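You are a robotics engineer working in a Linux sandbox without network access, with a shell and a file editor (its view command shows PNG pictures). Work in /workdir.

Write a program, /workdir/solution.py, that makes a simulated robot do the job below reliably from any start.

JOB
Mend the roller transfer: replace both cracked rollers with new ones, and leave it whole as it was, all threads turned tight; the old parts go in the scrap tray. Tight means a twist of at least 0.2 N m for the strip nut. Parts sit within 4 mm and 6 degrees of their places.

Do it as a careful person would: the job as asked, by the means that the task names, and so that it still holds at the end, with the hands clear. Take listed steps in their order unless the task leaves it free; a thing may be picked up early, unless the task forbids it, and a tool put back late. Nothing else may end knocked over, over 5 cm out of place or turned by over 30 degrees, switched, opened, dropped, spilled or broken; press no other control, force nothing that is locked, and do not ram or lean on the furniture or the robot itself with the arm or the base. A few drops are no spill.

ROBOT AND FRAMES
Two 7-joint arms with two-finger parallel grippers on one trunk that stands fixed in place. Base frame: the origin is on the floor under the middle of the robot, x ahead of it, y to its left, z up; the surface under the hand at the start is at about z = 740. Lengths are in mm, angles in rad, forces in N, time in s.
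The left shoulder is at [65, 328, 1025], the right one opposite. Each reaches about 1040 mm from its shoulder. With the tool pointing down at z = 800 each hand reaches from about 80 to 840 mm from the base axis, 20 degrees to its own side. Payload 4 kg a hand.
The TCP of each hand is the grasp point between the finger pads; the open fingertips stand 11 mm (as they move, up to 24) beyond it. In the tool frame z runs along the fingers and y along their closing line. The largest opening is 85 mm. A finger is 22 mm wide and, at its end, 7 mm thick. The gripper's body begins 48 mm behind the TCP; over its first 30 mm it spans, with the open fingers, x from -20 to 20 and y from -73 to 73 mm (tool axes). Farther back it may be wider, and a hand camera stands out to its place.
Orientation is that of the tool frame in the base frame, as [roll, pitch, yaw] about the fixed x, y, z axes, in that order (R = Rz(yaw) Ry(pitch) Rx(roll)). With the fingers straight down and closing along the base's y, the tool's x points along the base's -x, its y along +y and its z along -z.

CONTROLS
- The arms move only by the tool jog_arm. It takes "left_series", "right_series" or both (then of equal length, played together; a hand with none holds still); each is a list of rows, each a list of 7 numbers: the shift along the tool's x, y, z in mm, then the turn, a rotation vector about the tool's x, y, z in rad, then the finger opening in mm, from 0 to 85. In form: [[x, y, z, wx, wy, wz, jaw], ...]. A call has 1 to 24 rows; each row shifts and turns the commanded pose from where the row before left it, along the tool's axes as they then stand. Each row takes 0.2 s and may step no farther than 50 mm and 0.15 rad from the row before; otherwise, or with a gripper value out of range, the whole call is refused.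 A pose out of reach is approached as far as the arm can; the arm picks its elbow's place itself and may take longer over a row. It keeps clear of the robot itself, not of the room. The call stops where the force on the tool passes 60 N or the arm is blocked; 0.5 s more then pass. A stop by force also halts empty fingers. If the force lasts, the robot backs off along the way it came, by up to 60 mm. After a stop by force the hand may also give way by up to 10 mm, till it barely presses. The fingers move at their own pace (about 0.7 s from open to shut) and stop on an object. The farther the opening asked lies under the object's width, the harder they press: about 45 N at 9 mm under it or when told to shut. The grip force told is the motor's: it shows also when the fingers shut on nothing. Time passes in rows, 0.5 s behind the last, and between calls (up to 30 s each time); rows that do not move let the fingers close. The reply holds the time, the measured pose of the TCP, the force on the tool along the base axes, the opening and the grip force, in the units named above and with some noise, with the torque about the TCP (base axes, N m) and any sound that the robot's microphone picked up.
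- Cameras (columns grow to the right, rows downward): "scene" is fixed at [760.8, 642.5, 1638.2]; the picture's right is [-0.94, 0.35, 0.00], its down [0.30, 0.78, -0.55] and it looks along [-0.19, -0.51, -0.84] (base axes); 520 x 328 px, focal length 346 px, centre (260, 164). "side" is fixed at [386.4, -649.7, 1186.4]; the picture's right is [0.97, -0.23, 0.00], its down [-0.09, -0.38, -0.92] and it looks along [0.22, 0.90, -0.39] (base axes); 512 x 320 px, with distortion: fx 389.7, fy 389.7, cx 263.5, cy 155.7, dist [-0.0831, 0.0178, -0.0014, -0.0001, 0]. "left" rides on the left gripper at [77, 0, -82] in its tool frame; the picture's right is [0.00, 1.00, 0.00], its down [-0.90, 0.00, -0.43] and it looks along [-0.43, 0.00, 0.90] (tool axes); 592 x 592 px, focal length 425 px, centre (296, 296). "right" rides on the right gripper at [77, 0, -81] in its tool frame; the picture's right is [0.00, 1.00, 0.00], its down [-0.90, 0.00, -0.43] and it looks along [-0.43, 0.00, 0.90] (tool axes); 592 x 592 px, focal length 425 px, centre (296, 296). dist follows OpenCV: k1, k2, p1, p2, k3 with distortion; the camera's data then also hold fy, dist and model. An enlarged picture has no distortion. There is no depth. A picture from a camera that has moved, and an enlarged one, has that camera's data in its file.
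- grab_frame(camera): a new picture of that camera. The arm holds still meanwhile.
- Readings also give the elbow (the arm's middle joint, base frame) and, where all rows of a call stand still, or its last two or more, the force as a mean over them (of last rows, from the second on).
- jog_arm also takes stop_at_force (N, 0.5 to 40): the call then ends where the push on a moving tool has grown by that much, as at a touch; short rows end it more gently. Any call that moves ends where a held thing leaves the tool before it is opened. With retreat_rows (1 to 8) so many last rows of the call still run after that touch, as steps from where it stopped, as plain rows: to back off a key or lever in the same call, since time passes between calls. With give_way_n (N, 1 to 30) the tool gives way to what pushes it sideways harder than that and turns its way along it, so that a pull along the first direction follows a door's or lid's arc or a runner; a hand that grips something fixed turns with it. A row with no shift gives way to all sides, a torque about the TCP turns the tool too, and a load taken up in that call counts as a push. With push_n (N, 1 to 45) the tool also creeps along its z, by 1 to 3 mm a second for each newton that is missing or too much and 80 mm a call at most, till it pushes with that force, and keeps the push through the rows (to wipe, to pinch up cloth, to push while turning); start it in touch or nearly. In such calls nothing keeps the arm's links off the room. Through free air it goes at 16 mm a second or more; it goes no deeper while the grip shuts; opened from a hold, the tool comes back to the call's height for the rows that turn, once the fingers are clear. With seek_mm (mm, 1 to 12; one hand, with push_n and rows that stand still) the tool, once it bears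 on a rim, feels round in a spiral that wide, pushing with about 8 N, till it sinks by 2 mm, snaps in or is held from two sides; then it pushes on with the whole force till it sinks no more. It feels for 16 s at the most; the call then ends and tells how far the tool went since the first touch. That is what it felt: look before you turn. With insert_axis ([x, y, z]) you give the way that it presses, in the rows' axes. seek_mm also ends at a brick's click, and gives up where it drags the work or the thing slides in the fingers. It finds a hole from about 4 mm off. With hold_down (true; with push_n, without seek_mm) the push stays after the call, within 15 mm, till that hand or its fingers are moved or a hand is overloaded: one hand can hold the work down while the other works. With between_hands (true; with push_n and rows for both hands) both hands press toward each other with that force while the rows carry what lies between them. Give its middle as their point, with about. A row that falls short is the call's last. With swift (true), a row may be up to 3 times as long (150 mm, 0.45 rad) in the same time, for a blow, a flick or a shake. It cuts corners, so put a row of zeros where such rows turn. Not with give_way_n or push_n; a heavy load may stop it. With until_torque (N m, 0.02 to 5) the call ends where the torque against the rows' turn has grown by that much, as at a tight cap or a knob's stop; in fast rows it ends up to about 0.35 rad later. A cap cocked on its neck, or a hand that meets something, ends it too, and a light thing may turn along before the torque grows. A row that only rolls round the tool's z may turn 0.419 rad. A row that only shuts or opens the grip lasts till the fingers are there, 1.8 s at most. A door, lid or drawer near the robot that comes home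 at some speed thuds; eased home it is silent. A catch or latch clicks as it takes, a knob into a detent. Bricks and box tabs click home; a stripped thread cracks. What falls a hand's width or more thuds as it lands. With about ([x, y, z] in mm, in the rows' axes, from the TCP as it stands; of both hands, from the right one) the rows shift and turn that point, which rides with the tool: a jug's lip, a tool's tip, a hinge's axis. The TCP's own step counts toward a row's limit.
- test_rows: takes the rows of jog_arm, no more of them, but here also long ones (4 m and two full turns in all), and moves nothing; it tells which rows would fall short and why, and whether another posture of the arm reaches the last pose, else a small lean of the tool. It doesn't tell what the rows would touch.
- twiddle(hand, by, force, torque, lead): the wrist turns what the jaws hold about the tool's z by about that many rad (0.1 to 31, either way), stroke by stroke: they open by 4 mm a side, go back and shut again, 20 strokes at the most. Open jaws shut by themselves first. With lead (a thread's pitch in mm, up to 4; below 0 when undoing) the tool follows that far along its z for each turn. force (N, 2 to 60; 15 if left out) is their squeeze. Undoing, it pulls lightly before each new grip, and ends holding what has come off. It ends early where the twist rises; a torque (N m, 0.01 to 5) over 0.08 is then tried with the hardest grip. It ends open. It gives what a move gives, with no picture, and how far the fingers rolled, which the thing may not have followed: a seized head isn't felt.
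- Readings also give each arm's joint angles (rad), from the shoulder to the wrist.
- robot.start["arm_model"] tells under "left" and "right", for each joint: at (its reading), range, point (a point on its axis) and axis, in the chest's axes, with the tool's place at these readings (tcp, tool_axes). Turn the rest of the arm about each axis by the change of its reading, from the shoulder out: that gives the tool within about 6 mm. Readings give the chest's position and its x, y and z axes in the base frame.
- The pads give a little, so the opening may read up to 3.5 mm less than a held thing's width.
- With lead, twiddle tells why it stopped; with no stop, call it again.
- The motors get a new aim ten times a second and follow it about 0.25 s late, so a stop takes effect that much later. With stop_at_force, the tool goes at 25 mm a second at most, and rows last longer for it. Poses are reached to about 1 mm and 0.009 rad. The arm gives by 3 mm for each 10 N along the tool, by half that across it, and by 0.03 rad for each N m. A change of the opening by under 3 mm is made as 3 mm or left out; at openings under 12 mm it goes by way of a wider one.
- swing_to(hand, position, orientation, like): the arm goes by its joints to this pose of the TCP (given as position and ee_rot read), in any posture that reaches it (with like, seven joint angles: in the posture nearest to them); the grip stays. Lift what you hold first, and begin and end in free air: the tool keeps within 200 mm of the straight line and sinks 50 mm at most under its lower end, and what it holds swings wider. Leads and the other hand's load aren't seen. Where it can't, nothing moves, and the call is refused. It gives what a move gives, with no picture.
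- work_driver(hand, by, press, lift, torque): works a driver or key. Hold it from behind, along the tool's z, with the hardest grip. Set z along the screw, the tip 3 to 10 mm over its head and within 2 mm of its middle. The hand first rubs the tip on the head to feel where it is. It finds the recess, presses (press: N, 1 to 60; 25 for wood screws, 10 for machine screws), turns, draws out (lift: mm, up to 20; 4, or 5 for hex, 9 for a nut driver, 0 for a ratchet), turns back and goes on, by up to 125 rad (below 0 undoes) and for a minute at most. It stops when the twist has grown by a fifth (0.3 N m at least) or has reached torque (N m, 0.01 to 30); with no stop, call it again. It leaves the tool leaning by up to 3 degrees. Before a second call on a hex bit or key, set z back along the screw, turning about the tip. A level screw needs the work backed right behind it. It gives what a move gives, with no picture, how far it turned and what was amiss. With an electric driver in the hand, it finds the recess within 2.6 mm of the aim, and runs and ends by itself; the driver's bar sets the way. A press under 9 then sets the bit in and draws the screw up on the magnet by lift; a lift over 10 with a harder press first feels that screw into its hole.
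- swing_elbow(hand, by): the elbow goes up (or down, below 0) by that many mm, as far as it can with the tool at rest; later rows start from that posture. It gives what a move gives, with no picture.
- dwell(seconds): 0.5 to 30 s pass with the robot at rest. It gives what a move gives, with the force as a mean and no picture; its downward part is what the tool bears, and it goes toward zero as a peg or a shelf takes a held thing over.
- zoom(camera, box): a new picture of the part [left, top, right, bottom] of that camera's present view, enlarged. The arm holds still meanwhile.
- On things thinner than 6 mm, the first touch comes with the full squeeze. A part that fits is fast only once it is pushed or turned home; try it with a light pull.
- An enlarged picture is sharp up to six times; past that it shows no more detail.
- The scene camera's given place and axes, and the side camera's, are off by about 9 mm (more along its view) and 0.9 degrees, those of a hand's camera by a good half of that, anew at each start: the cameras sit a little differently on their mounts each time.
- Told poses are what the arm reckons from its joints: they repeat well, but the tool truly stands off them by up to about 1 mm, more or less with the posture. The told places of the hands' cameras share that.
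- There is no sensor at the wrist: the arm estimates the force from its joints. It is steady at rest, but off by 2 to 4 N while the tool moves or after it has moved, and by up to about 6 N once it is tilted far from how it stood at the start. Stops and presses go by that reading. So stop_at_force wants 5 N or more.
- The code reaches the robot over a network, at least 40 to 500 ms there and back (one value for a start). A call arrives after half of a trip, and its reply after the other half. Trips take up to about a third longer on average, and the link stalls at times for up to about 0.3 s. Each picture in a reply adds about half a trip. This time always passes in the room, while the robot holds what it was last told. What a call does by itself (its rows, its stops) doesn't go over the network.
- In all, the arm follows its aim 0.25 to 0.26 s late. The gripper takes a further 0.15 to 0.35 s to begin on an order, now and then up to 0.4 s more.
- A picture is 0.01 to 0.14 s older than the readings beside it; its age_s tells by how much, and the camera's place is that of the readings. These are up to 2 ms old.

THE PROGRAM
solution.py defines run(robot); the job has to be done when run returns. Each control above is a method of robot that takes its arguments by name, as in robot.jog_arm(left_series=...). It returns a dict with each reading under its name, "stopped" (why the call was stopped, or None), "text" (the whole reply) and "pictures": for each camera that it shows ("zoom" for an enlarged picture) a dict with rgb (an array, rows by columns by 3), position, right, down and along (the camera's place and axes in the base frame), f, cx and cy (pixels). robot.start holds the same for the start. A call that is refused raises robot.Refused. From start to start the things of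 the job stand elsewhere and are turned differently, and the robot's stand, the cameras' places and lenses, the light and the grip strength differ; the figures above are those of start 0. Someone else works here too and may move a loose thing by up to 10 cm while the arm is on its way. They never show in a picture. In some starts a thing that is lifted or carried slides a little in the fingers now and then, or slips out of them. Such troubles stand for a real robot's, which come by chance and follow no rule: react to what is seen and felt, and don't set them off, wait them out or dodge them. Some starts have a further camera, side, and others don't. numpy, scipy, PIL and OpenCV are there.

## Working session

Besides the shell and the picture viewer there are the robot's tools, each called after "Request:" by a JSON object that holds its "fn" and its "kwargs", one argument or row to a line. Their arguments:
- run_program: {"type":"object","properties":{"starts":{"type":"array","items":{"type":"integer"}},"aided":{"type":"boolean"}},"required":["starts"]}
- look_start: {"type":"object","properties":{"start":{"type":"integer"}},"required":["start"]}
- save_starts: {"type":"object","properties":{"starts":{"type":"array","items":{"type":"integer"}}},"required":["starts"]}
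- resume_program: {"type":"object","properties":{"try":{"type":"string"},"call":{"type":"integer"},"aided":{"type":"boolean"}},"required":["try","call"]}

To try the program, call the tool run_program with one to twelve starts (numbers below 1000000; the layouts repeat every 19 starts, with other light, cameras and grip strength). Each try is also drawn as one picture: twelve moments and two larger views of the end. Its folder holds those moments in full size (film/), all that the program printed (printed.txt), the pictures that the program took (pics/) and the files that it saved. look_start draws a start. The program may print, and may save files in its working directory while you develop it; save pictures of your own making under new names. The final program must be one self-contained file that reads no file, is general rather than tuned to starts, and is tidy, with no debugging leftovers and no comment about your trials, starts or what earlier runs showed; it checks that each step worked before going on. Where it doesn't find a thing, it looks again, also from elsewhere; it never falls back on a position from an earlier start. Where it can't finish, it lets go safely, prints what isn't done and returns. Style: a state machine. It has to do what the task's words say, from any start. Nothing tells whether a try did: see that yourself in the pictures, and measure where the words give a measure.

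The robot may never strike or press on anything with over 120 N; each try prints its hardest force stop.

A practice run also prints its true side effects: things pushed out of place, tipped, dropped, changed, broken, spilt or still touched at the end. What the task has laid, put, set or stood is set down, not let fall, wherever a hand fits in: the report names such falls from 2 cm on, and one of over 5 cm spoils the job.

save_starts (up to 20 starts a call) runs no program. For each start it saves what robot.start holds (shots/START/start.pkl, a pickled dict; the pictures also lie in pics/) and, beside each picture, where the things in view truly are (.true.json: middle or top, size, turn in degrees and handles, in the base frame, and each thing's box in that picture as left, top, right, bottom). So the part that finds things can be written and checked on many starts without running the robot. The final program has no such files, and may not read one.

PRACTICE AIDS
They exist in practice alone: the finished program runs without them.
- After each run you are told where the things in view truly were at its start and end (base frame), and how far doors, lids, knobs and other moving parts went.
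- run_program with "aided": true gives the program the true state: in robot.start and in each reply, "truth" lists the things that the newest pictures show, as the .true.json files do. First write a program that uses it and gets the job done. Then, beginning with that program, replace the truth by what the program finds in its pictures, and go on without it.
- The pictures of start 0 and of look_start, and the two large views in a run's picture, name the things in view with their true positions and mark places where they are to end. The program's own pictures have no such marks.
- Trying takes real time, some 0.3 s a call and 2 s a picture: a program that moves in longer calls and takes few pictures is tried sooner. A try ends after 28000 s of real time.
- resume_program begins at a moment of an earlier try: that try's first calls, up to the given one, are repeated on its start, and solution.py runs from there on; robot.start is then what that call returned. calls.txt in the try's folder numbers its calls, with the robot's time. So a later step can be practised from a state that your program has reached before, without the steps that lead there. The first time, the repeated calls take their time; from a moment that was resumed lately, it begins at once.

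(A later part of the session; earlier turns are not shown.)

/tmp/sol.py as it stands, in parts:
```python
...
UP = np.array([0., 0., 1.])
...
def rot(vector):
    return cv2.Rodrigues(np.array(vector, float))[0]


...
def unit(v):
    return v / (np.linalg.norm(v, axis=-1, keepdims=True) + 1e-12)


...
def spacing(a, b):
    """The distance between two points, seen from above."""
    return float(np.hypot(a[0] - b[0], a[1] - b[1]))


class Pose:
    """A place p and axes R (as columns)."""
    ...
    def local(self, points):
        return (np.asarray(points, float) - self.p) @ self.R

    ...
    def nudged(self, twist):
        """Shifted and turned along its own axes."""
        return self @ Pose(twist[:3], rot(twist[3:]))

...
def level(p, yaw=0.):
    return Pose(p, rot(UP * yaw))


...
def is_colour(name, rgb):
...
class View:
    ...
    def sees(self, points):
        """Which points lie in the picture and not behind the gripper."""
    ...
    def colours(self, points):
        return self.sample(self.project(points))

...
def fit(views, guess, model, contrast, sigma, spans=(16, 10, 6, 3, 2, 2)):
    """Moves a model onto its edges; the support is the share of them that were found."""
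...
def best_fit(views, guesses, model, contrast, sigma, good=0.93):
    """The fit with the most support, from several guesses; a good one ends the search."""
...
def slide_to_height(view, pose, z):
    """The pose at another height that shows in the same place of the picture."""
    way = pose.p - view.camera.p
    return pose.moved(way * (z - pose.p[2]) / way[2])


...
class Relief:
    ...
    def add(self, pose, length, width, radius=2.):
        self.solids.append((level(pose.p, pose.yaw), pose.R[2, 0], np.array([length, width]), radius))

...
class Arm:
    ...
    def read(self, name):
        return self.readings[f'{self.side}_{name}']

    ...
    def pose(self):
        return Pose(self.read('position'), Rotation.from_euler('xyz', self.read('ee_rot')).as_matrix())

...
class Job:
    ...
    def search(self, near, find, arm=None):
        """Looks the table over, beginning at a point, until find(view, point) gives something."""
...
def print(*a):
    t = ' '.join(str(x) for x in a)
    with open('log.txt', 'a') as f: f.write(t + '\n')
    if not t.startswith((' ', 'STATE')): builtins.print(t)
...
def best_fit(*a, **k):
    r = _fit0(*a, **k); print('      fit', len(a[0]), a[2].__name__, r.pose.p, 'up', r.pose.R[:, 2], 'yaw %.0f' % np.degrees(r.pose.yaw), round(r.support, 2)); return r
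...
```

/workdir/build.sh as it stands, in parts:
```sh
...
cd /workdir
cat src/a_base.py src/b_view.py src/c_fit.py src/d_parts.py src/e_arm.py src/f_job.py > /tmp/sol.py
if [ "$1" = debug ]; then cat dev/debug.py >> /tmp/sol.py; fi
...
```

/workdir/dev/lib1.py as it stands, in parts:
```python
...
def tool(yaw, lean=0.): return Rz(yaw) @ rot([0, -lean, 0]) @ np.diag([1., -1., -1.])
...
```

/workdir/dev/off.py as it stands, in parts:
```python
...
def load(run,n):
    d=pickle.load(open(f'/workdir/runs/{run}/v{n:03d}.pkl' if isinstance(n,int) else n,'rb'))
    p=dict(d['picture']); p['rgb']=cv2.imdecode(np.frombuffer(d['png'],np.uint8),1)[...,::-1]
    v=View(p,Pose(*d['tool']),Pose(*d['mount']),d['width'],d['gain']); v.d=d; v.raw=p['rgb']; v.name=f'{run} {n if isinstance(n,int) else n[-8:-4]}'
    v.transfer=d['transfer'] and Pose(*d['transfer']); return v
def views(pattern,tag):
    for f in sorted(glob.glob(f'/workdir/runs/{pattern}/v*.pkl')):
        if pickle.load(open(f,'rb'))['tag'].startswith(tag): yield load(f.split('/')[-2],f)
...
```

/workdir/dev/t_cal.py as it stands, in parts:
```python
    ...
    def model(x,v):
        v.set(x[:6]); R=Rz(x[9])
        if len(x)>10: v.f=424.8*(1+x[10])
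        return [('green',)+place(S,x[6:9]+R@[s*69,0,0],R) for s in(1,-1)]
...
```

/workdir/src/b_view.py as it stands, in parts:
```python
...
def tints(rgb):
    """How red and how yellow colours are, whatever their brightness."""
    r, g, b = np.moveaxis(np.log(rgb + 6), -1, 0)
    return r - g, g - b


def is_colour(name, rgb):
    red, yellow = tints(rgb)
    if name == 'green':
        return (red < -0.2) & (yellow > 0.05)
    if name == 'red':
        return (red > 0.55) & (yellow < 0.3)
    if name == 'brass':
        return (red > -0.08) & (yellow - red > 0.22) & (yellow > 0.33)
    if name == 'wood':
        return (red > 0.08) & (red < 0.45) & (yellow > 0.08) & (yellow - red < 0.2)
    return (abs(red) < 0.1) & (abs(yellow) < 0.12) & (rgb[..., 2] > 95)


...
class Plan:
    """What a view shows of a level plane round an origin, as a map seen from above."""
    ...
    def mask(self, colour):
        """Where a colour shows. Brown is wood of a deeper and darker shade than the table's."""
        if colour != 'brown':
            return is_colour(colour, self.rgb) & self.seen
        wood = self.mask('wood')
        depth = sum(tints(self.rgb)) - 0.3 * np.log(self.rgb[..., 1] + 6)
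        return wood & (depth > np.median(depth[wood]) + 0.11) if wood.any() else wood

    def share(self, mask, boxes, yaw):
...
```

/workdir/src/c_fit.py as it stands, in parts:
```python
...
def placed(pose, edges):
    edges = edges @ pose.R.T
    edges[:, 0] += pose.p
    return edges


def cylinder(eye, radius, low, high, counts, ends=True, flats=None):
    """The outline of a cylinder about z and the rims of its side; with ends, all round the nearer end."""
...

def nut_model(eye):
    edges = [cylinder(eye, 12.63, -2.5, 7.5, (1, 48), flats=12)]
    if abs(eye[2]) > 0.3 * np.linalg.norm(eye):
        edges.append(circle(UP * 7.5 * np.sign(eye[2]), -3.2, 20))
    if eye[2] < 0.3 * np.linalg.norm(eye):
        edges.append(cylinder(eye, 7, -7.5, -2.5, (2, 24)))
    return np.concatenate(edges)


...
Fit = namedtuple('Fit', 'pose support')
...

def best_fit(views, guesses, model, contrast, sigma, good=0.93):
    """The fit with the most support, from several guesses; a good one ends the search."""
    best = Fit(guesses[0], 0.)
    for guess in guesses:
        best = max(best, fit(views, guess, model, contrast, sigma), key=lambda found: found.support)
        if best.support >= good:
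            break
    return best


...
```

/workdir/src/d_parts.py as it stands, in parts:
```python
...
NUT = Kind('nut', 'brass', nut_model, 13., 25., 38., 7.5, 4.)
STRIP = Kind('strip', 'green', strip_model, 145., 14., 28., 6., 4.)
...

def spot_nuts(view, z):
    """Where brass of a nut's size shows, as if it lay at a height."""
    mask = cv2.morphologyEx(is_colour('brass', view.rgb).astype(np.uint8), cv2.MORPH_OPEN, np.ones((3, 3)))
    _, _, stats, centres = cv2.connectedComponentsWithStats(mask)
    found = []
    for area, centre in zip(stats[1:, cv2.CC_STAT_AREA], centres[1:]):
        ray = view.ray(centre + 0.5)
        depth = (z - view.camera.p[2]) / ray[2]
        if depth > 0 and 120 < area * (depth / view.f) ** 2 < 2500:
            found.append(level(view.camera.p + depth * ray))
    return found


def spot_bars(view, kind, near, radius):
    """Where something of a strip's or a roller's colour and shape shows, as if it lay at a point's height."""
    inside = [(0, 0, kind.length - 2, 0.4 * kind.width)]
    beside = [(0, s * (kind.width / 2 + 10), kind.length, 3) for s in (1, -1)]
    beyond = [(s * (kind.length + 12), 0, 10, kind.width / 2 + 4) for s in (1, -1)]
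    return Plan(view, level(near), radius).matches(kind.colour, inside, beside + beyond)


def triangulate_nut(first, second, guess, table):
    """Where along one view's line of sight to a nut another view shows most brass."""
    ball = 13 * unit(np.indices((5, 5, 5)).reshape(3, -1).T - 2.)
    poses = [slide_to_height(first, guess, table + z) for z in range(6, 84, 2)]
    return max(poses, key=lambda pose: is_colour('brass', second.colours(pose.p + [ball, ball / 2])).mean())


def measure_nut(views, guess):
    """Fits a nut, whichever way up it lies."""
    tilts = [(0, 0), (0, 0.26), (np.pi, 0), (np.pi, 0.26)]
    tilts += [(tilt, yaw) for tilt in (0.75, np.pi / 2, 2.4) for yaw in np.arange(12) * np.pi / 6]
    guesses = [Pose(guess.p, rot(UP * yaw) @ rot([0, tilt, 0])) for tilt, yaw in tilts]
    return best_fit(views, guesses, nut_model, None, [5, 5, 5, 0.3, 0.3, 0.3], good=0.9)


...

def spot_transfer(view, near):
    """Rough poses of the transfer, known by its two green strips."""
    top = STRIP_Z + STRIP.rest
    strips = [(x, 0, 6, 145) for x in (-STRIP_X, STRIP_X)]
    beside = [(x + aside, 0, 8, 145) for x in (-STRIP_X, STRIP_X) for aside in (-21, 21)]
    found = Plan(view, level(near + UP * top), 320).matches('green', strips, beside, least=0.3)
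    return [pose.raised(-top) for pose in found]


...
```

```bash
cd /workdir && g(){ awk "/$2/{f=1} f{print; n++} n>$3{exit}" runs/013_start$1/log.txt | cut -c1-220; }; g 18 'STATE scrap.*#166' 42; echo ...; g 18 'look_for_part.*#214' 24
```

```text
STATE scrap cracked roller (x +0, y -66) #166 t421 wall 668
      #167 t424 l jog_a n6  p[587.3, -60.2, 846.5] F[-0.6, -0.7, 2.2] M[0.13, -0.28, -0.01] w33.5/0.1 q 0.6 1.0 -0.0 0.9 0.0 1.3 -0.6 
      #168 t424 l jog_a n1  p[587.5, -60.4, 866.4] F[0.4, 1.0, 2.4] M[-0.11, 0.09, -0.03] w33.5/0.0 q 0.6 1.0 -0.0 0.8 0.0 1.3 -0.6 
      #169 t426 l jog_a n1  p[587.4, -60.7, 866.9] F[1.1, 1.5, 1.8] M[-0.19, 0.12, -0.12] w0.0/34.8 q 0.6 1.0 -0.0 0.8 0.0 1.3 -0.6 
chaos drops cracked roller (x +0, y -66) at [ 17. -12. 127.]
scrap: the cracked roller (x +0, y -66) has slipped out of the fingers
STATE back_off cracked roller (x +0, y -66) #169 t426 wall 672
STATE look_for_part cracked roller (x +0, y -66) #169 t426 wall 672
      #170 t429 l jog_a n8  p[575.6, 258.1, 1007.2] F[0.4, -0.4, 1.5] M[-0.03, -0.06, -0.09] w84.9/0.2 q 0.2 0.3 0.0 1.6 0.0 0.9 -0.2 
    v046 #171 l overview f425 at [ 576.05  258.03 1006.63]
      #172 t432 l jog_a n2  p[633.7, 258.1, 1006.9] F[0.1, 1.1, -0.4] M[-0.16, -0.27, -0.14] w84.9/0.1 q 0.2 0.5 0.0 1.4 0.0 1.0 -0.2 
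    v047 #173 l overview f425 at [ 633.65  257.82 1006.88]
    TRAY 0 [687.65 262.46 740.22   0.     0.    -9.14] err [-0.35  1.46  0.22] yaw -100.0 tilt 0
      #174 t436 l jog_a n8  p[582.0, -60.3, 940.4] F[2.0, 0.4, 0.4] M[-0.01, 0.11, 0.09] w84.9/0.0 q 0.8 0.7 0.1 1.2 0.2 1.0 -0.8 
    v048 #175 l close cracked roller f425 at [581.54 -61.21 940.04]
      fit 1 roller_model [575.52 -52.55 760.99] up [-0.18  0.    0.98] yaw -0 0.78
      #176 t438 l jog_a n4  p[570.5, 21.3, 881.7] F[1.4, -0.1, -1.0] M[-0.06, 0.06, -0.16] w84.9/0.1 q -0.1 0.7 -0.6 1.8 0.0 0.2 -0.4 
    v049 #177 l close cracked roller f425 at [570.69  20.99 881.37]
      fit 2 roller_model [572.05 -50.97 739.32] up [ 0. -0.  1.] yaw 0 0.67
    SEEN cracked roller (x +0, y -66) [572.05 -50.97 739.32] tilt 0 err [  3.05  65.03 -37.68] yaw -90.0 tilt 11
STATE lay_right cracked roller (x +0, y -66) #177 t438 wall 693
lay_right: there is no room for the fingers round the cracked roller (x +0, y -66)
STATE back_off cracked roller (x +0, y -66) #177 t438 wall 693
STATE look_for_part cracked roller (x +0, y -66) #177 t438 wall 693
      #178 t441 l jog_a n6  p[575.6, 258.1, 1007.0] F[1.2, -0.1, -1.0] M[0.11, 0.04, 0.0] w84.9/0.1 q -0.1 0.4 -0.4 1.6 0.3 0.9 -0.4 
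    v050 #179 l overview f425 at [ 575.95  258.   1006.78]
      #180 t445 l jog_a n2  p[633.5, 259.3, 1006.8] F[0.6, 0.8, -2.1] M[-0.22, -0.13, -0.04] w84.9/0.1 q -0.1 0.5 -0.4 1.4 0.3 1.0 -0.4 
    v051 #181 l overview f425 at [ 633.89  258.97 1006.51]
    TRAY 0 [687.88 262.45 740.23   0.     0.    -9.16] err [-0.12  1.45  0.23] yaw -100.0 tilt 0
      #182 t449 l jog_a n8  p[566.6, -50.6, 895.9] F[0.6, 1.1, 1.8] M[-0.15, 0.13, -0.12] w84.9/0.0 q 0.6 0.8 -0.2 1.3 0.5 0.9 -1.0 
    v052 #183 l close cracked roller f425 at [566.51 -51.42 895.5 ]
      fit 1 roller_model [572.09 -53.89 781.95] up [ 0.02 -0.    1.  ] yaw 0 0.8
      #184 t452 l jog_a n4  p[565.7, 20.9, 901.9] F[0.3, 3.0, -0.7] M[-0.41, -0.1, -0.15] w84.9/0.1 q -0.1 0.7 -0.7 1.8 0.2 0.3 -0.7 
    v053 #185 l close cracked roller f425 at [565.77  20.55 901.78]
      fit 2 roller_model [572.3  -53.91 782.67] up [0. 0. 1.] yaw 1 0.76
    SEEN cracked roller (x +0, y -66) [572.3  -53.91 782.67] tilt 0 err [ 3.3  62.09  5.67] yaw -90.0 tilt 11
STATE lay_right cracked roller (x +0, y -66) #185 t452 wall 716
lay_right: there is no room for the fingers round the cracked roller (x +0, y -66)
STATE back_off cracked roller (x +0, y -66) #185 t452 wall 716
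STATE look_for_part cracked roller (x +0, y -66) #185 t452 wall 716
      #186 t454 l jog_a n6  p[575.1, 259.2, 1006.6] F[2.3, 0.0, 1.7] M[-0.02, 0.22, 0.03] w84.9/0.0 q -0.3 0.4 -0.6 1.6 0.4 0.9 -0.5 
    v054 #187 l overview f425 at [ 575.3   259.01 1006.26]
      #188 t458 l jog_a n2  p[633.6, 258.8, 1006.0] F[0.3, 0.5, -0.4] M[-0.12, -0.1, -0.11] w84.9/0.0 q -0.2 0.5 -0.6 1.4 0.4 1.0 -0.4 
...
STATE look_for_part cracked roller (x +0, y -66) #214 t503 wall 797
      #215 t506 l jog_a n6  p[577.0, 258.0, 1005.8] F[0.7, 0.3, 0.6] M[-0.12, -0.08, -0.05] w85.2/0.0 q -0.6 0.6 -1.2 1.6 0.8 1.1 -0.8 
    v065 #216 l overview f425 at [ 576.91  258.13 1005.7 ]
      #217 t510 l jog_a n2  p[633.5, 259.1, 1006.9] F[0.2, 0.1, 0.5] M[-0.02, -0.06, 0.03] w85.2/0.0 q -0.5 0.7 -1.2 1.4 0.9 1.2 -0.7 
    v066 #218 l overview f425 at [ 633.3   258.91 1006.56]
    TRAY 0 [687.66 262.31 739.93   0.     0.    -9.19] err [-0.34  1.31 -0.07] yaw -100.0 tilt 0
      #219 t513 l jog_a n8  p[582.1, -53.9, 900.1] F[0.3, 3.1, 0.6] M[-0.27, -0.15, -0.1] w85.2/0.1 q 0.3 1.0 -0.9 1.2 1.0 1.2 -1.3 
    v067 #220 l close cracked roller f425 at [580.99 -55.02 899.56]
      fit 1 roller_model [570.92 -48.36 671.94] up [-0. -0.  1.] yaw 0 0.83
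      #221 t516 l jog_a n7  p[598.1, 4.3, 802.8] F[0.9, -7.3, 14.1] M[0.46, 0.01, 0.05] w84.3/0.0 q -0.2 1.0 -0.9 1.7 1.3 0.3 -1.5 
look_for_part: the left hand did not get where it was sent
STATE back_off cracked roller (x +0, y -66) #221 t516 wall 815
      #222 t521 l jog_a n21 {'stop_at_force': 15} p[599.1, 12.3, 855.0] F[1.1, 1.3, 0.4] M[-0.09, -0.08, -0.29] w85.2/0.0 q -0.2 1.0 -1.1 1.7 1.2 0.4 -1.4 
STATE look_for_part cracked roller (x +0, y -66) #222 t521 wall 821
      #223 t523 l jog_a n7  p[575.8, 266.4, 997.8] F[-0.1, 1.2, 1.0] M[-0.34, -0.27, -0.12] w85.2/0.1 q -0.6 0.7 -1.3 1.6 0.9 1.2 -0.9 
look_for_part: the left hand did not get where it was sent
STATE back_off cracked roller (x +0, y -66) #223 t523 wall 823
STATE look_for_part cracked roller (x +0, y -66) #223 t523 wall 823
      #224 t524 l jog_a n1  p[576.1, 257.4, 1007.6] F[-0.4, 1.7, 0.2] M[-0.31, -0.22, -0.13] w85.2/0.0 q -0.6 0.7 -1.3 1.6 0.9 1.2 -0.9 
    v068 #225 l overview f425 at [ 576.31  257.22 1007.16]
      #226 t527 l jog_a n2  p[634.6, 257.1, 1006.3] F[1.8, 0.7, 0.1] M[-0.1, 0.12, 0.03] w85.2/0.0 q -0.5 0.8 -1.2 1.4 0.9 1.3 -0.8 
    v069 #227 l overview f425 at [ 634.78  257.16 1006.22]
    TRAY 0 [687.59 262.65 740.01   0.     0.    -9.19] err [-0.41  1.65  0.01] yaw -100.0 tilt 0
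      #228 t532 l jog_a n8  p[580.6, -54.2, 899.7] F[1.7, 2.5, 2.3] M[-0.29, 0.14, -0.12] w85.2/0.0 q 0.3 1.0 -1.0 1.2 1.1 1.3 -1.3 
    v070 #229 l close cracked roller f425 at [580.74 -54.28 899.58]
```

```bash
cd /workdir && python3 dev/off.py 3 440 013_start18:48,49,52,53,67,47
```

```text
(no output)
```

View /workdir/v/t.png

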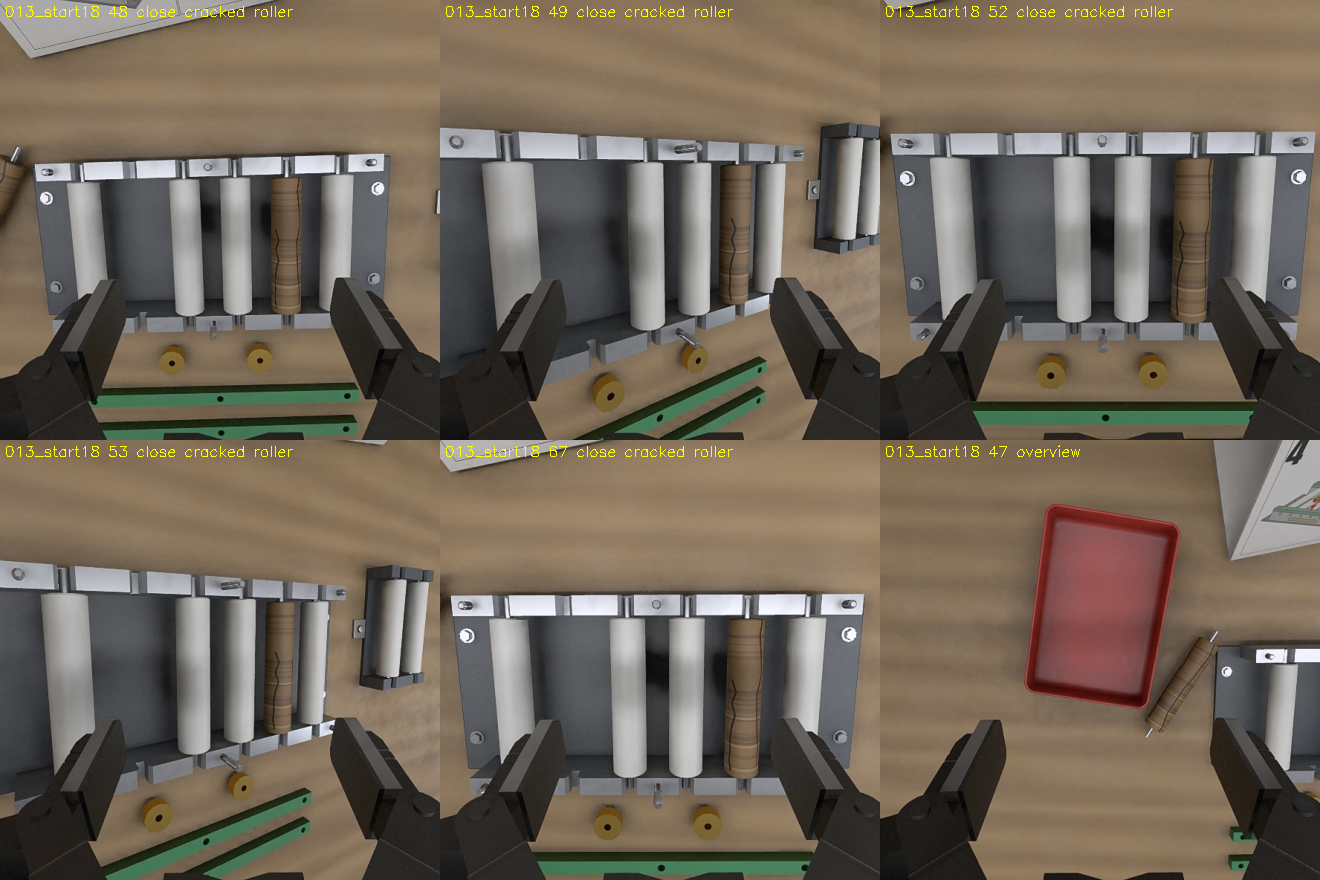

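```bash
cd /workdir && awk '/look_for_part nut.*#540/{f=1} f{print}' runs/013_start14/log.txt | grep -v '^      #' | cut -c1-130 | awk 'NR<=16 || /STATE/ {print} /#660/{g=1} g&&n<22{print; n++}' | uniq | head -60
cat > /tmp/glint.py <<'E'
exec(open('/workdir/dev/off.py').read())
rows=[]
for v in views('01[23]_*','close nut'):
    if v.f>500: continue
    for t in v.d['truth'] or []:
        if t['name']!='strip nut' or 'centre' not in t or t['tilt']>5: continue
        c=np.array(t['centre'])+[0,0,8]
        pts=c+8*np.array([[np.cos(a),np.sin(a),0] for a in np.arange(12)*np.pi/6])
        if not v.sees(pts).all(): continue
        rgb=v.colours(pts); rows.append((is_colour('brass',rgb).mean(),v.name,np.median(rgb/v.d['gain'],0).round(),np.median(rgb,0).round(),unit(v.camera.p-c).round(2)))
print(len(rows), np.mean([r[0]<0.5 for r in rows]))
seen=set()
for r in sorted(rows,key=lambda r:r[0]):
    k=(r[1].split()[0],tuple((r[4]*5).round()))
    if r[0]<0.7 and k not in seen: seen.add(k); print(r)
E
python3 /tmp/glint.py
```

```text
STATE look_for_part nut (x +69, y +0) #540 t1013 wall 1577
    v200 #542 r close nut f425 at [555.25 -67.02 942.8 ]
    v201 #544 r close nut f425 at [531.59 -52.02 943.38]
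    v202 #545 r close nut f2566 at [531.65 -51.99 943.3 ]
    v203 #547 r close nut f425 at [ 528.71 -125.67  921.25]
    v204 #548 r close nut f2566 at [ 528.85 -125.58  921.28]
      fit 2 nut_model [531.3  -50.47 776.63] up [ 0.07  1.   -0.01] yaw 180 0.38
    SEEN nut (x +69, y +0) None None None
    v205 #550 r overview f425 at [ 516.45  -63.44 1033.35]
    v206 #552 r close nut f425 at [519.62 -48.28 892.87]
    v207 #553 r close nut f2566 at [519.77 -48.44 893.24]
    v208 #555 r close nut f425 at [517.97  26.66 871.94]
    v209 #556 r close nut f2566 at [517.99  26.58 872.02]
      fit 2 nut_model [529.76 -50.3  769.21] up [ 0.07  1.   -0.02] yaw -174 0.32
    SEEN nut (x +69, y +0) None None None
    v210 #558 r overview f425 at [ 544.25  -45.43 1034.4 ]
STATE take_out strip (x -69, y +0) #625 t1129 wall 1752
STATE park strip (x -69, y +0) #634 t1146 wall 1778
STATE take_out strip (x +69, y +0) #638 t1157 wall 1790
STATE park strip (x +69, y +0) #646 t1172 wall 1814
STATE uncover nut (x +69, y +0) #650 t1183 wall 1829
STATE take_out white roller (x +0, y -22) #650 t1183 wall 1829
STATE park white roller (x +0, y -22) #656 t1198 wall 1847
STATE look_for_part nut (x +69, y +0) #660 t1208 wall 1863
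    v254 #662 r close nut f425 at [555.42 -66.9  898.97]
    v255 #664 r close nut f425 at [518.94 -47.04 898.46]
    v256 #665 r close nut f2566 at [519.1  -47.21 898.38]
    v257 #667 r close nut f425 at [520.18  27.26 876.39]
    v258 #668 r close nut f2566 at [520.17  27.26 876.39]
      fit 2 nut_model [528.17 -50.23 766.23] up [ 0.07  1.   -0.03] yaw -171 0.41
    SEEN nut (x +69, y +0) None None None
    v259 #670 r overview f425 at [ 517.52  -61.35 1033.71]
    v260 #672 r close nut f425 at [521.26 -47.21 893.39]
    v261 #673 r close nut f2566 at [521.14 -47.14 893.3 ]
    v262 #675 r close nut f425 at [519.15  27.46 872.09]
    v263 #676 r close nut f2566 at [519.21  27.25 872.17]
      fit 2 nut_model [529.03 -50.38 765.9 ] up [ 0.07  1.   -0.03] yaw -165 0.39
    SEEN nut (x +69, y +0) None None None
    v264 #678 r overview f425 at [ 545.26  -44.74 1033.79]
    v265 #680 r close nut f425 at [519.66 -48.76 892.99]
    v266 #681 r close nut f2566 at [519.86 -48.82 893.19]
    v267 #683 r close nut f425 at [518.56  27.14 871.36]
    v268 #684 r close nut f2566 at [518.64  26.94 871.27]
      fit 2 nut_model [528.38 -50.25 766.32] up [ 0.07  1.   -0.02] yaw -170 0.37
    SEEN nut (x +69, y +0) None None None
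477 0.0440251572327044
(np.float64(0.0), '013_start14 v039', array([242., 246., 174.], dtype=float32), array([217., 218., 165.], dtype=float32), array([0.16, 0.67, 0.72]))
(np.float64(0.0), '013_start2 v073', array([255., 255., 194.], dtype=float32), array([220., 219., 171.], dtype=float32), array([0.17, 0.51, 0.84]))
(np.float64(0.3333333333333333), '013_start14 v062', array([234., 238., 176.], dtype=float32), array([210., 210., 168.], dtype=float32), array([0.13, 0.23, 0.96]))
(np.float64(0.6666666666666666), '013_start2 v065', array([255., 254., 164.], dtype=float32), array([220., 218., 144.], dtype=float32), array([ 0.17, -0.34,  0.93]))
(np.float64(0.6666666666666666), '013_start2 v083', array([255., 255., 165.], dtype=float32), array([220., 218., 145.], dtype=float32), array([ 0.16, -0.52,  0.84]))
```

```bash
cd /workdir && python3 dev/off.py 4 400 013_start14:206,207,208,209,255,256,257,258
```

```text
(no output)
```

View /workdir/v/t.png

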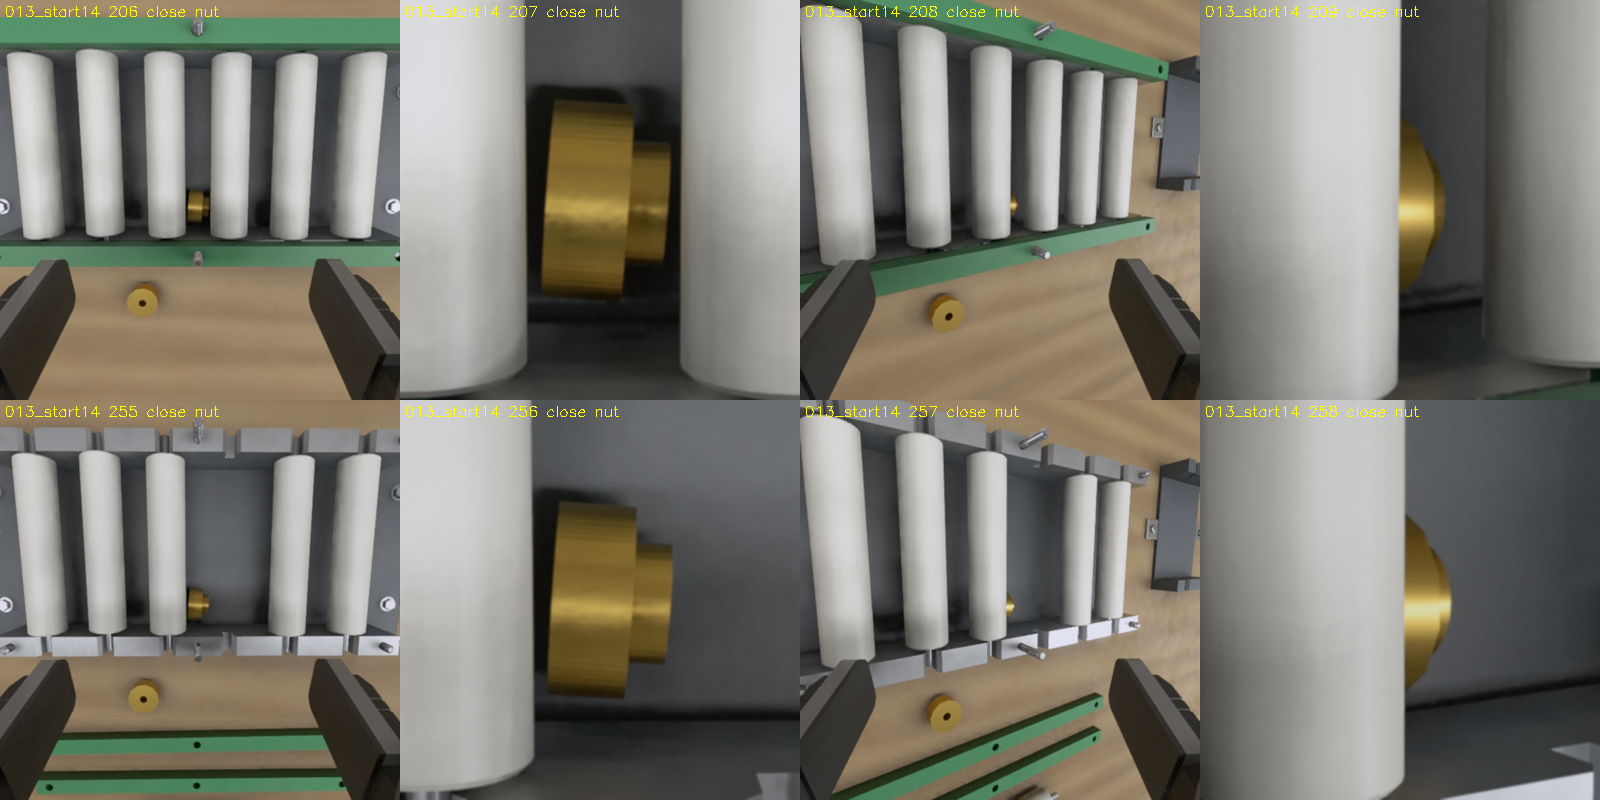

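```bash
cd /workdir && rm -rf src_013 && cp -r src src_013 && cat > /tmp/nut1.py <<'E'
exec(open('/workdir/dev/off.py').read())
def measure_nut1(view, guess, table, H):
    tilts = [(0, 0), (0, 0.26), (np.pi, 0), (np.pi, 0.26)]
    tilts += [(tilt, yaw) for tilt in (0.75, np.pi / 2, 2.4) for yaw in np.arange(12) * np.pi / 6]
    guesses = [slide_to_height(view, Pose(guess.p, rot(UP * yaw) @ rot([0, tilt, 0])), table + z) for tilt, yaw in tilts for z in H]
    return best_fit([view], guesses, nut_model, None, [5, 5, 15, 0.3, 0.3, 0.3], good=0.88)
vs=list(views('013_*','close nut'))
seqs=[(vs[i-1],vs[i],vs[i+1],vs[i+2]) for i in range(1,len(vs)-2) if vs[i].f>500 and vs[i+2].f>500 and vs[i+1].f<500 and vs[i].tool.R[2,2]<-0.94 ]
print(len(seqs))
done=set(); out=[]
for full,z1,full2,z2 in seqs:
    ray=z1.ray(np.array(z1.rgb.shape[:2])/2); 
    ts=[t for t in z1.d['truth'] if t['name']=='strip nut' and 'centre' in t]
    if not ts: continue
    t=min(ts,key=lambda t:np.linalg.norm(np.cross(unit(ray),np.array(t['centre'])-z1.camera.p)))
    key=(z1.name.split()[0],tuple(t['centre']),z1.d['side'])
    if key in done: continue
    done.add(key)
    table=z1.transfer.p[2]
    g=level(z1.camera.p+ray*(table+30-z1.camera.p[2])/ray[2])
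    t0=time.time(); r=measure_nut1(z1,g,table,(12,40,64)); dt=time.time()-t0
    r2=fit([z1,z2],r.pose,nut_model,None,[5,5,5,.3,.3,.3])
    print(z1.name,'z %.0f tilt %d'%(t['centre'][2]-740,t['tilt']),'| err',r.pose.p-t['centre'],'tilt %.0f sup %.2f'%(np.degrees(np.arccos(r.pose.R[2,2])),r.support),'%.1fs'%dt,'| err',r2.pose.p-t['centre'],'tilt %.0f sup %.2f'%(np.degrees(np.arccos(r2.pose.R[2,2])),r2.support))
E
python3 /tmp/nut1.py
```

```text
75
013_start10 v070 z 7 tilt 0 | err [-0.74 -0.16  1.35] tilt 0 sup 1.00 0.0s | err [-0.44 -0.19  0.86] tilt 0 sup 0.77
013_start10 v074 z 7 tilt 0 | err [-0.81 -0.81  1.39] tilt 0 sup 1.00 0.0s | err [-0.95 -0.83  0.92] tilt 0 sup 0.99
013_start10 v084 z 65 tilt 0 | err [-0.83 -0.61  1.04] tilt 0 sup 1.00 0.0s | err [-0.84 -0.62  1.16] tilt 0 sup 0.98
013_start10 v088 z 7 tilt 0 | err [-0.37 -0.3   1.52] tilt 0 sup 0.99 0.0s | err [-0.47 -0.33  1.02] tilt 0 sup 0.99
013_start10 v092 z 7 tilt 0 | err [-0.63 -0.95  1.21] tilt 0 sup 1.00 0.0s | err [-0.56 -0.98  1.09] tilt 1 sup 0.99
013_start10 v102 z 65 tilt 0 | err [-0.65 -0.46  1.47] tilt 0 sup 0.99 0.0s | err [-0.78 -0.44  0.82] tilt 0 sup 0.98
013_start14 v031 z 65 tilt 0 | err [0.56 0.59 1.2 ] tilt 1 sup 0.99 0.0s | err [0.52 0.52 0.94] tilt 0 sup 0.99
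013_start14 v095 z 19 tilt 0 | err [0.38 0.54 1.37] tilt 1 sup 1.00 0.0s | err [0.32 0.47 1.02] tilt 0 sup 0.99
013_start14 v130 z 65 tilt 0 | err [0.56 0.52 0.76] tilt 0 sup 1.00 0.0s | err [0.47 0.5  0.92] tilt 0 sup 0.99
013_start14 v192 z 65 tilt 0 | err [-0.54 -0.03  1.73] tilt 1 sup 0.99 0.0s | err [-0.14 -0.02  1.36] tilt 0 sup 0.65
013_start14 v197 z 7 tilt 0 | err [0.26 0.53 0.95] tilt 0 sup 0.99 0.0s | err [0.25 0.53 0.63] tilt 0 sup 0.99
013_start14 v202 z 18 tilt 90 | err [ 9.38 -0.65 42.69] tilt 90 sup 0.63 2.8s | err [ 8.2  -0.58 42.86] tilt 90 sup 0.34
013_start15 v090 z 7 tilt 0 | err [-1.93 -0.45  0.07] tilt 1 sup 0.99 0.0s | err [-1.76 -0.49  0.6 ] tilt 0 sup 0.99
013_start15 v094 z 7 tilt 0 | err [-1.72 -0.73  0.  ] tilt 0 sup 1.00 0.0s | err [-1.51 -0.69  0.71] tilt 1 sup 1.00
013_start15 v099 z 7 tilt 0 | err [-1.81 -0.58 -0.01] tilt 1 sup 0.99 0.0s | err [-1.29 -0.61  0.62] tilt 0 sup 0.80
013_start15 v105 z 65 tilt 0 | err [-2.27 -0.09 -1.58] tilt 1 sup 0.96 0.0s | err [-2.18  0.14  1.39] tilt 1 sup 0.60
013_start15 v109 z 7 tilt 0 | err [-2.5   0.38 -0.6 ] tilt 1 sup 0.99 0.0s | err [-1.81  0.38  0.99] tilt 0 sup 0.82
013_start15 v115 z 65 tilt 0 | err [-1.74  0.09 -0.41] tilt 1 sup 1.00 0.0s | err [-1.67  0.17  0.23] tilt 0 sup 0.99
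013_start2 v066 z 7 tilt 0 | err [-0.38  0.36  0.83] tilt 0 sup 1.00 0.0s | err [-0.25  0.34  0.99] tilt 0 sup 0.99
013_start2 v072 z 65 tilt 0 | err [-0.42  0.36  0.81] tilt 0 sup 0.99 0.0s | err [-0.34  0.33  1.63] tilt 0 sup 0.98
013_start2 v076 z 7 tilt 0 | err [-0.11 -0.19  0.72] tilt 0 sup 0.99 0.0s | err [ 0.1  -0.21  1.31] tilt 0 sup 0.99
013_start2 v082 z 65 tilt 0 | err [0.08 0.17 0.96] tilt 1 sup 0.99 0.0s | err [0.03 0.22 0.98] tilt 0 sup 0.98
013_start3 v032 z 46 tilt 14 | err [-0.64 -0.39  2.62] tilt 13 sup 1.00 0.0s | err [-0.87 -0.45  1.67] tilt 13 sup 0.98
013_start3 v037 z 47 tilt 36 | err [-1.39 -0.13  2.23] tilt 36 sup 0.94 0.3s | err [-1.35 -0.18  1.7 ] tilt 36 sup 0.95
013_start3 v042 z 46 tilt 12 | err [0.03 0.47 1.05] tilt 12 sup 0.98 0.0s | err [0.02 0.37 1.8 ] tilt 13 sup 0.78
013_start4 v031 z 7 tilt 0 | err [ 0.56 -1.81  0.26] tilt 0 sup 0.99 0.0s | err [-0.09 -1.81  0.2 ] tilt 5 sup 0.75
013_start4 v073 z 7 tilt 0 | err [ 0.31 -1.14 -0.42] tilt 7 sup 0.74 2.8s | err [ 1.17 -1.38  0.68] tilt 0 sup 0.67
013_start4 v078 z 7 tilt 0 | err [ 0.28 -1.25  0.82] tilt 1 sup 0.83 2.7s | err [ 0.06 -1.37  0.28] tilt 1 sup 0.76
013_start4 v083 z 7 tilt 0 | err [ 1.04 -1.88  0.42] tilt 0 sup 0.99 0.0s | err [ 0.78 -1.91  0.58] tilt 1 sup 0.82
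013_start4 v089 z 65 tilt 0 | err [ 0.77 -1.01  0.89] tilt 0 sup 0.99 0.0s | err [ 0.7  -1.07  0.42] tilt 1 sup 1.00
013_start4 v093 z 7 tilt 0 | err [ 0.62 -1.43  0.54] tilt 0 sup 0.99 0.0s | err [ 0.3  -1.46  0.22] tilt 1 sup 0.88
013_start4 v099 z 65 tilt 0 | err [ 0.99 -0.82  0.6 ] tilt 1 sup 1.00 0.0s | err [ 0.29 -0.82 -0.17] tilt 3 sup 0.82
013_start8 v032 z 7 tilt 0 | err [-0.09 -0.85  1.02] tilt 0 sup 0.99 0.0s | err [-0.05 -0.83  0.61] tilt 1 sup 0.99
013_start8 v075 z 47 tilt 56 | err [-0.4  -0.44  1.19] tilt 56 sup 0.93 0.5s | err [-0.34 -0.43  0.86] tilt 56 sup 0.89
013_start9 v032 z 7 tilt 0 | err [0.14 0.36 0.9 ] tilt 0 sup 0.99 0.0s | err [0.17 0.33 1.63] tilt 1 sup 0.99
013_start9 v079 z 65 tilt 0 | err [-0.55  0.62  0.8 ] tilt 0 sup 0.99 0.1s | err [-0.55  0.6   0.41] tilt 0 sup 0.98
013_start9 v083 z 7 tilt 0 | err [-0.25  0.29  0.83] tilt 0 sup 0.99 0.0s | err [-0.21  0.28  1.25] tilt 0 sup 0.99
013_start9 v089 z 65 tilt 0 | err [-0.3   0.46  0.75] tilt 0 sup 1.00 0.0s | err [-0.31  0.52  0.76] tilt 0 sup 0.99
```

```bash
cd /workdir && python3 - <<'E'
import re
def sub(f,a,b):
    s=open('src/'+f).read(); assert s.count(a)==1,(f,a,s.count(a)); open('src/'+f,'w').write(s.replace(a,b))
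sub('b_view.py',"""        return (red > -0.08) & (yellow - red > 0.22) & (yellow > 0.33)
    if name == 'wood':""","""        gleam = (rgb[..., 1] > 190) & (yellow - red > 0.16)
        return (red > -0.08) & (gleam | (yellow - red > 0.22) & (yellow > 0.33))
    if name in ('wood', 'brown'):""")
sub('b_view.py','''        """Where a colour shows. Brown is wood of a deeper and darker shade than the table's."""
        if colour != 'brown':
            return is_colour(colour, self.rgb) & self.seen
        wood = self.mask('wood')
        depth = sum(tints(self.rgb)) - 0.3 * np.log(self.rgb[..., 1] + 6)
        return wood & (depth > np.median(depth[wood]) + 0.11) if wood.any() else wood
''','''        """Where a colour shows. Brown is wood of a deeper and darker shade than the table's."""
        mask = is_colour(colour, self.rgb) & self.seen
        if colour == 'brown' and mask.any():
            depth = sum(tints(self.rgb)) - 0.3 * np.log(self.rgb[..., 1] + 6)
            mask &= depth > np.median(depth[mask]) + 0.11
        return mask
''')
sub('c_fit.py',"cylinder(eye, 12.63, -2.5, 7.5, (1, 48), flats=12)]","cylinder(eye, 12.63, -2.5, 7.5, (int(2 + 8 * sideways ** 4), 48), flats=12)]")
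sub('c_fit.py',"def nut_model(eye):\n","def nut_model(eye):\n    sideways = np.hypot(*unit(eye)[:2])\n")
sub('c_fit.py','''def best_fit(views, guesses, model, contrast, sigma, good=0.93):
    """The fit with the most support, from several guesses; a good one ends the search."""
    best = Fit(guesses[0], 0.)
    for guess in guesses:
        best = max(best, fit(views, guess, model, contrast, sigma), key=lambda found: found.support)
        if best.support >= good:
            break
    return best
''','''def colour_share(view, pose, model, colour):
    """The share of a model's edges that have a colour just inside them."""
    edges = placed(pose, model(pose.local(view.camera.p)))
    inner = edges[:, 0] - 2.5 * edges[:, 2]
    inner = inner[view.sees(inner)]
    return float(is_colour(colour, view.colours(inner)).mean()) if len(inner) else 0.


def best_fit(views, guesses, model, colour, sigma, good=0.93, lowest=0.):
    """Of the fits from several guesses, the best that has the thing's colour; a good one ends the search."""
    best = Fit(guesses[0], 0.)
    for guess in guesses:
        pose, support = fit(views, guess, model, colour, sigma)
        support *= min(1., colour_share(views[0], pose, model, colour) / 0.7)
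        if support > best.support and pose.p[2] > lowest:
            best = Fit(pose, support)
        if best.support >= good:
            break
    return best
''')
s=open('src/d_parts.py').read()
a=s.index('def spot_nuts'); b=s.index('def spot_bars')
s=s[:a]+'''def spot_nuts(view, near, radius):
    """Where brass of a nut's size shows, as if it lay at a point's height; nuts that touch show apart."""
    plan = Plan(view, level(near), radius)
    brass = cv2.morphologyEx(plan.mask('brass').astype(np.float32), cv2.MORPH_CLOSE, np.ones((4, 4)), borderValue=0)
    share = cv2.GaussianBlur(brass, (0, 0), 3.)
    peaks = (share > 0.3) & (share == cv2.dilate(share, np.ones((9, 9))))
    return [level(point) for point in plan.points[peaks]]


'''+s[b:]
s=s.replace("np.ones((4, 4)), borderValue=0)","np.ones((5, 5)))")
a=s.index('def triangulate_nut'); b=s.index('def spot_transfer')
s=s[:a]+'''def measure_nut(views, guess, table):
    """Fits a nut, whichever way up and however high it lies."""
    tilts = [(0, 0), (0, 0.26), (np.pi, 0), (np.pi, 0.26)]
    tilts += [(tilt, yaw) for tilt in (0.75, np.pi / 2, 2.4) for yaw in np.arange(12) * np.pi / 6]
    heights = [guess.p[2]] + [table + z for z in (12, 40, 64) if abs(table + z - guess.p[2]) > 10]
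    guesses = [guess] + [slide_to_height(views[0], Pose(guess.p, rot(UP * yaw) @ rot([0, tilt, 0])), z)
                         for tilt, yaw in tilts for z in heights]
    return best_fit(views, guesses, nut_model, NUT.colour, [5, 5, 15, 0.3, 0.3, 0.3], 0.9, table)


def measure_bar(views, kind, guess, table):
    """Fits a strip or a roller that lies on the table or on something that stands there."""
    heights = [guess.p[2]] + [table + kind.rest + z for z in (0, 15, 32, 50)]
    guesses = [slide_to_height(views[0], level(guess.p, guess.yaw), z).nudged([0, 0, 0, 0, pitch, 0])
               for pitch in (0, 0.25, -0.25) for z in heights]
    sigma, lowest = [8, 8, 12, 1e-4, 0.1, 0.08], table + kind.rest - 12
    found = best_fit(views, guesses, kind.model, kind.colour, sigma, 0.93, lowest)
    if kind is STRIP and found.support < 0.85:
        tipped = fit(views, found.pose, tipped_strip_model, kind.colour, sigma)
        if tipped.support > found.support + 0.1 and tipped.pose.p[2] > lowest:
            return Fit(tipped.pose.nudged([0, 0, 0, np.pi / 2, 0, 0]), tipped.support)
    return found


def measure_part(views, kind, guess, table):
    return measure_nut(views, guess, table) if kind is NUT else measure_bar(views, kind, guess, table)


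'''+s[b:]
open('src/d_parts.py','w').write(s)
E
cat > /tmp/nut1.py <<'E'
exec(open('/workdir/dev/off.py').read())
vs=list(views('013_*','close nut'))
seqs=[(vs[i-1],vs[i],vs[i+1],vs[i+2]) for i in range(1,len(vs)-2) if vs[i].f>500 and vs[i+2].f>500 and vs[i+1].f<500 and vs[i].tool.R[2,2]<-0.94 ]
done=Counter(); out=[]
for full,z1,full2,z2 in seqs:
    ray=z1.ray(np.array(z1.rgb.shape[:2])/2); 
    ts=[t for t in z1.d['truth'] if t['name']=='strip nut' and 'centre' in t]
    if not ts: continue
    t=min(ts,key=lambda t:np.linalg.norm(np.cross(unit(ray),np.array(t['centre'])-z1.camera.p)))
    key=(z1.name.split()[0],tuple(t['centre']),z1.d['side'])
    done[key]+=1
    if done[key]>(12 if t['tilt']>80 else 1): continue
    table=z1.transfer.p[2]
    g=level(z1.camera.p+ray*(table+np.random.choice([7,60])-z1.camera.p[2])/ray[2])
    c=spot_nuts(full,g.p,200); g2=min(c,key=lambda p:spacing(p.p,g.p))
    t0=time.time(); r=measure_nut([z1],g2,table); dt=time.time()-t0
    if r.support<0.95 or np.linalg.norm(r.pose.p-t['centre'])>3:
        r2=measure_nut([z1,z2],r.pose,table)
        print(z1.name,len(c),'%.1f'%spacing(g.p,g2.p),'z %.0f tilt %d'%(t['centre'][2]-740,t['tilt']),'| err',r.pose.p-t['centre'],'tilt %.0f sup %.2f col %.2f'%(np.degrees(np.arccos(r.pose.R[2,2])),r.support,colour_share(z1,r.pose,nut_model,'brass')),'%.1fs'%dt,'| err',r2.pose.p-t['centre'],'tilt %.0f sup %.2f'%(np.degrees(np.arccos(r2.pose.R[2,2])),r2.support))
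print(len(done))
for run,n in (('013_start3',46),('013_start3',54),('013_start3',48),('013_start8',79),('013_start8',85),('013_start8',82)):
    v=load(run,n); 
    for z in (747,800): print(run,n,z,[ (p.p[:2]).round().tolist() for p in spot_nuts(v,np.array([500,50,z]),320)],[t['centre'] for t in v.d['truth'] if t['name']=='strip nut'])
E
python3 /tmp/nut1.py
```

```text
013_start14 v202 2 0.0 z 18 tilt 90 | err [10.39 -0.72 43.66] tilt 90 sup 0.62 col 0.71 3.0s | err [ 0.59 -0.32  1.13] tilt 90 sup 0.59
013_start14 v207 2 0.0 z 18 tilt 90 | err [ 6.49  0.   38.71] tilt 91 sup 0.61 col 0.66 2.8s | err [ 6.69  0.02 40.25] tilt 91 sup 0.39
013_start14 v212 2 0.0 z 18 tilt 90 | err [ 6.35 -0.   37.  ] tilt 91 sup 0.65 col 0.71 1.6s | err [-0.25 -0.39 -7.11] tilt 91 sup 0.41
013_start14 v218 2 0.0 z 18 tilt 90 | err [ 2.73 -0.32  4.29] tilt 91 sup 0.80 col 0.92 1.5s | err [ 2.08 -0.3   1.55] tilt 91 sup 0.46
013_start14 v222 2 0.0 z 18 tilt 90 | err [ 0.95 -0.2   3.72] tilt 91 sup 0.96 col 0.98 0.7s | err [ 0.5  -0.19  0.66] tilt 91 sup 0.56
013_start14 v227 2 0.0 z 18 tilt 90 | err [ 4.25  1.89 17.61] tilt 92 sup 0.52 col 0.67 1.6s | err [ 4.51  1.93 18.94] tilt 92 sup 0.39
013_start14 v234 2 0.0 z 18 tilt 90 | err [ 2.57 -0.6   4.2 ] tilt 92 sup 0.82 col 0.92 1.6s | err [ 1.79 -0.6   0.75] tilt 92 sup 0.45
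013_start14 v240 2 0.0 z 18 tilt 90 | err [ 7.03 -0.28 38.89] tilt 91 sup 0.69 col 0.74 2.5s | err [ 7.18 -0.27 39.96] tilt 91 sup 0.44
013_start14 v256 2 0.0 z 18 tilt 90 | err [ 3.19 -0.2  13.27] tilt 92 sup 0.53 col 0.83 1.6s | err [ 0.24 -0.3   0.05] tilt 92 sup 0.49
013_start14 v261 2 0.0 z 18 tilt 90 | err [ 6.62  0.19 37.37] tilt 92 sup 0.54 col 0.76 1.6s | err [ 0.35 -0.39  0.49] tilt 92 sup 0.55
013_start14 v266 2 0.0 z 18 tilt 90 | err [ 3.92 -0.25 15.67] tilt 91 sup 0.58 col 0.88 1.6s | err [-0.2  -0.33 -2.02] tilt 91 sup 0.42
013_start14 v272 2 2.0 z 18 tilt 90 | err [ 0.57 -0.34  2.37] tilt 91 sup 0.94 col 0.92 0.7s | err [ 0.3  -0.36  1.  ] tilt 92 sup 0.58
013_start15 v105 2 2.0 z 65 tilt 0 | err [-2.28 -0.22 -1.55] tilt 1 sup 0.95 col 0.92 0.0s | err [-2.73 -0.37  0.42] tilt 1 sup 0.71
013_start3 v032 2 0.0 z 46 tilt 14 | err [-0.64 -0.4   2.65] tilt 13 sup 0.91 col 0.64 0.0s | err [-0.88 -0.45  1.66] tilt 13 sup 0.88
013_start3 v037 2 0.0 z 47 tilt 36 | err [-1.39 -0.14  2.22] tilt 36 sup 0.93 col 0.98 0.2s | err [-1.35 -0.18  1.7 ] tilt 36 sup 0.93
013_start3 v042 2 0.0 z 46 tilt 12 | err [0.04 0.47 1.09] tilt 12 sup 0.81 col 0.58 1.5s | err [-0.02  0.36  1.81] tilt 13 sup 0.55
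013_start4 v073 2 0.0 z 7 tilt 0 | err [-0.73 -1.55 -1.78] tilt 13 sup 0.75 col 0.72 1.5s | err [ 1.24 -1.38  0.67] tilt 1 sup 0.62
013_start4 v078 2 0.0 z 7 tilt 0 | err [ 0.42 -1.49  1.12] tilt 1 sup 0.82 col 0.84 1.6s | err [ 0.06 -1.38  0.28] tilt 1 sup 0.76
013_start8 v075 2 0.0 z 47 tilt 56 | err [-0.39 -0.46  1.29] tilt 56 sup 0.91 col 0.91 0.4s | err [-0.34 -0.44  0.92] tilt 56 sup 0.84
38
013_start3 46 747 [[540.0, 58.0], [550.0, 36.0]] [[542.0, 55.0, 747.0], [552.0, 32.0, 747.0]]
013_start3 46 800 [[560.0, 34.0], [564.0, 22.0]] [[542.0, 55.0, 747.0], [552.0, 32.0, 747.0]]
013_start3 54 747 [[540.0, 54.0], [550.0, 34.0]] [[542.0, 55.0, 747.0], [552.0, 32.0, 747.0]]
013_start3 54 800 [[552.0, 50.0], [558.0, 36.0]] [[542.0, 55.0, 747.0], [552.0, 32.0, 747.0]]
013_start3 48 747 [[544.0, 54.0], [552.0, 34.0], [600.0, -48.0], [600.0, -2.0], [600.0, 36.0], [600.0, 62.0]] [[542.0, 55.0, 747.0], [552.0, 32.0, 747.0]]
013_start3 48 800 [[538.0, 46.0], [544.0, 32.0], [584.0, -24.0]] [[542.0, 55.0, 747.0], [552.0, 32.0, 747.0]]
013_start8 79 747 [[442.0, 96.0], [446.0, 78.0]] [[442.0, 98.0, 747.0], [448.0, 72.0, 753.0]]
013_start8 79 800 [[464.0, 82.0]] [[442.0, 98.0, 747.0], [448.0, 72.0, 753.0]]
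013_start8 85 747 [[442.0, 96.0], [446.0, 76.0]] [[442.0, 98.0, 747.0], [448.0, 72.0, 753.0]]
013_start8 85 800 [[452.0, 88.0]] [[442.0, 98.0, 747.0], [448.0, 72.0, 753.0]]
013_start8 82 747 [[444.0, 96.0], [448.0, 76.0]] [[442.0, 98.0, 747.0], [448.0, 72.0, 753.0]]
013_start8 82 800 [[438.0, 88.0]] [[442.0, 98.0, 747.0], [448.0, 72.0, 753.0]]
```

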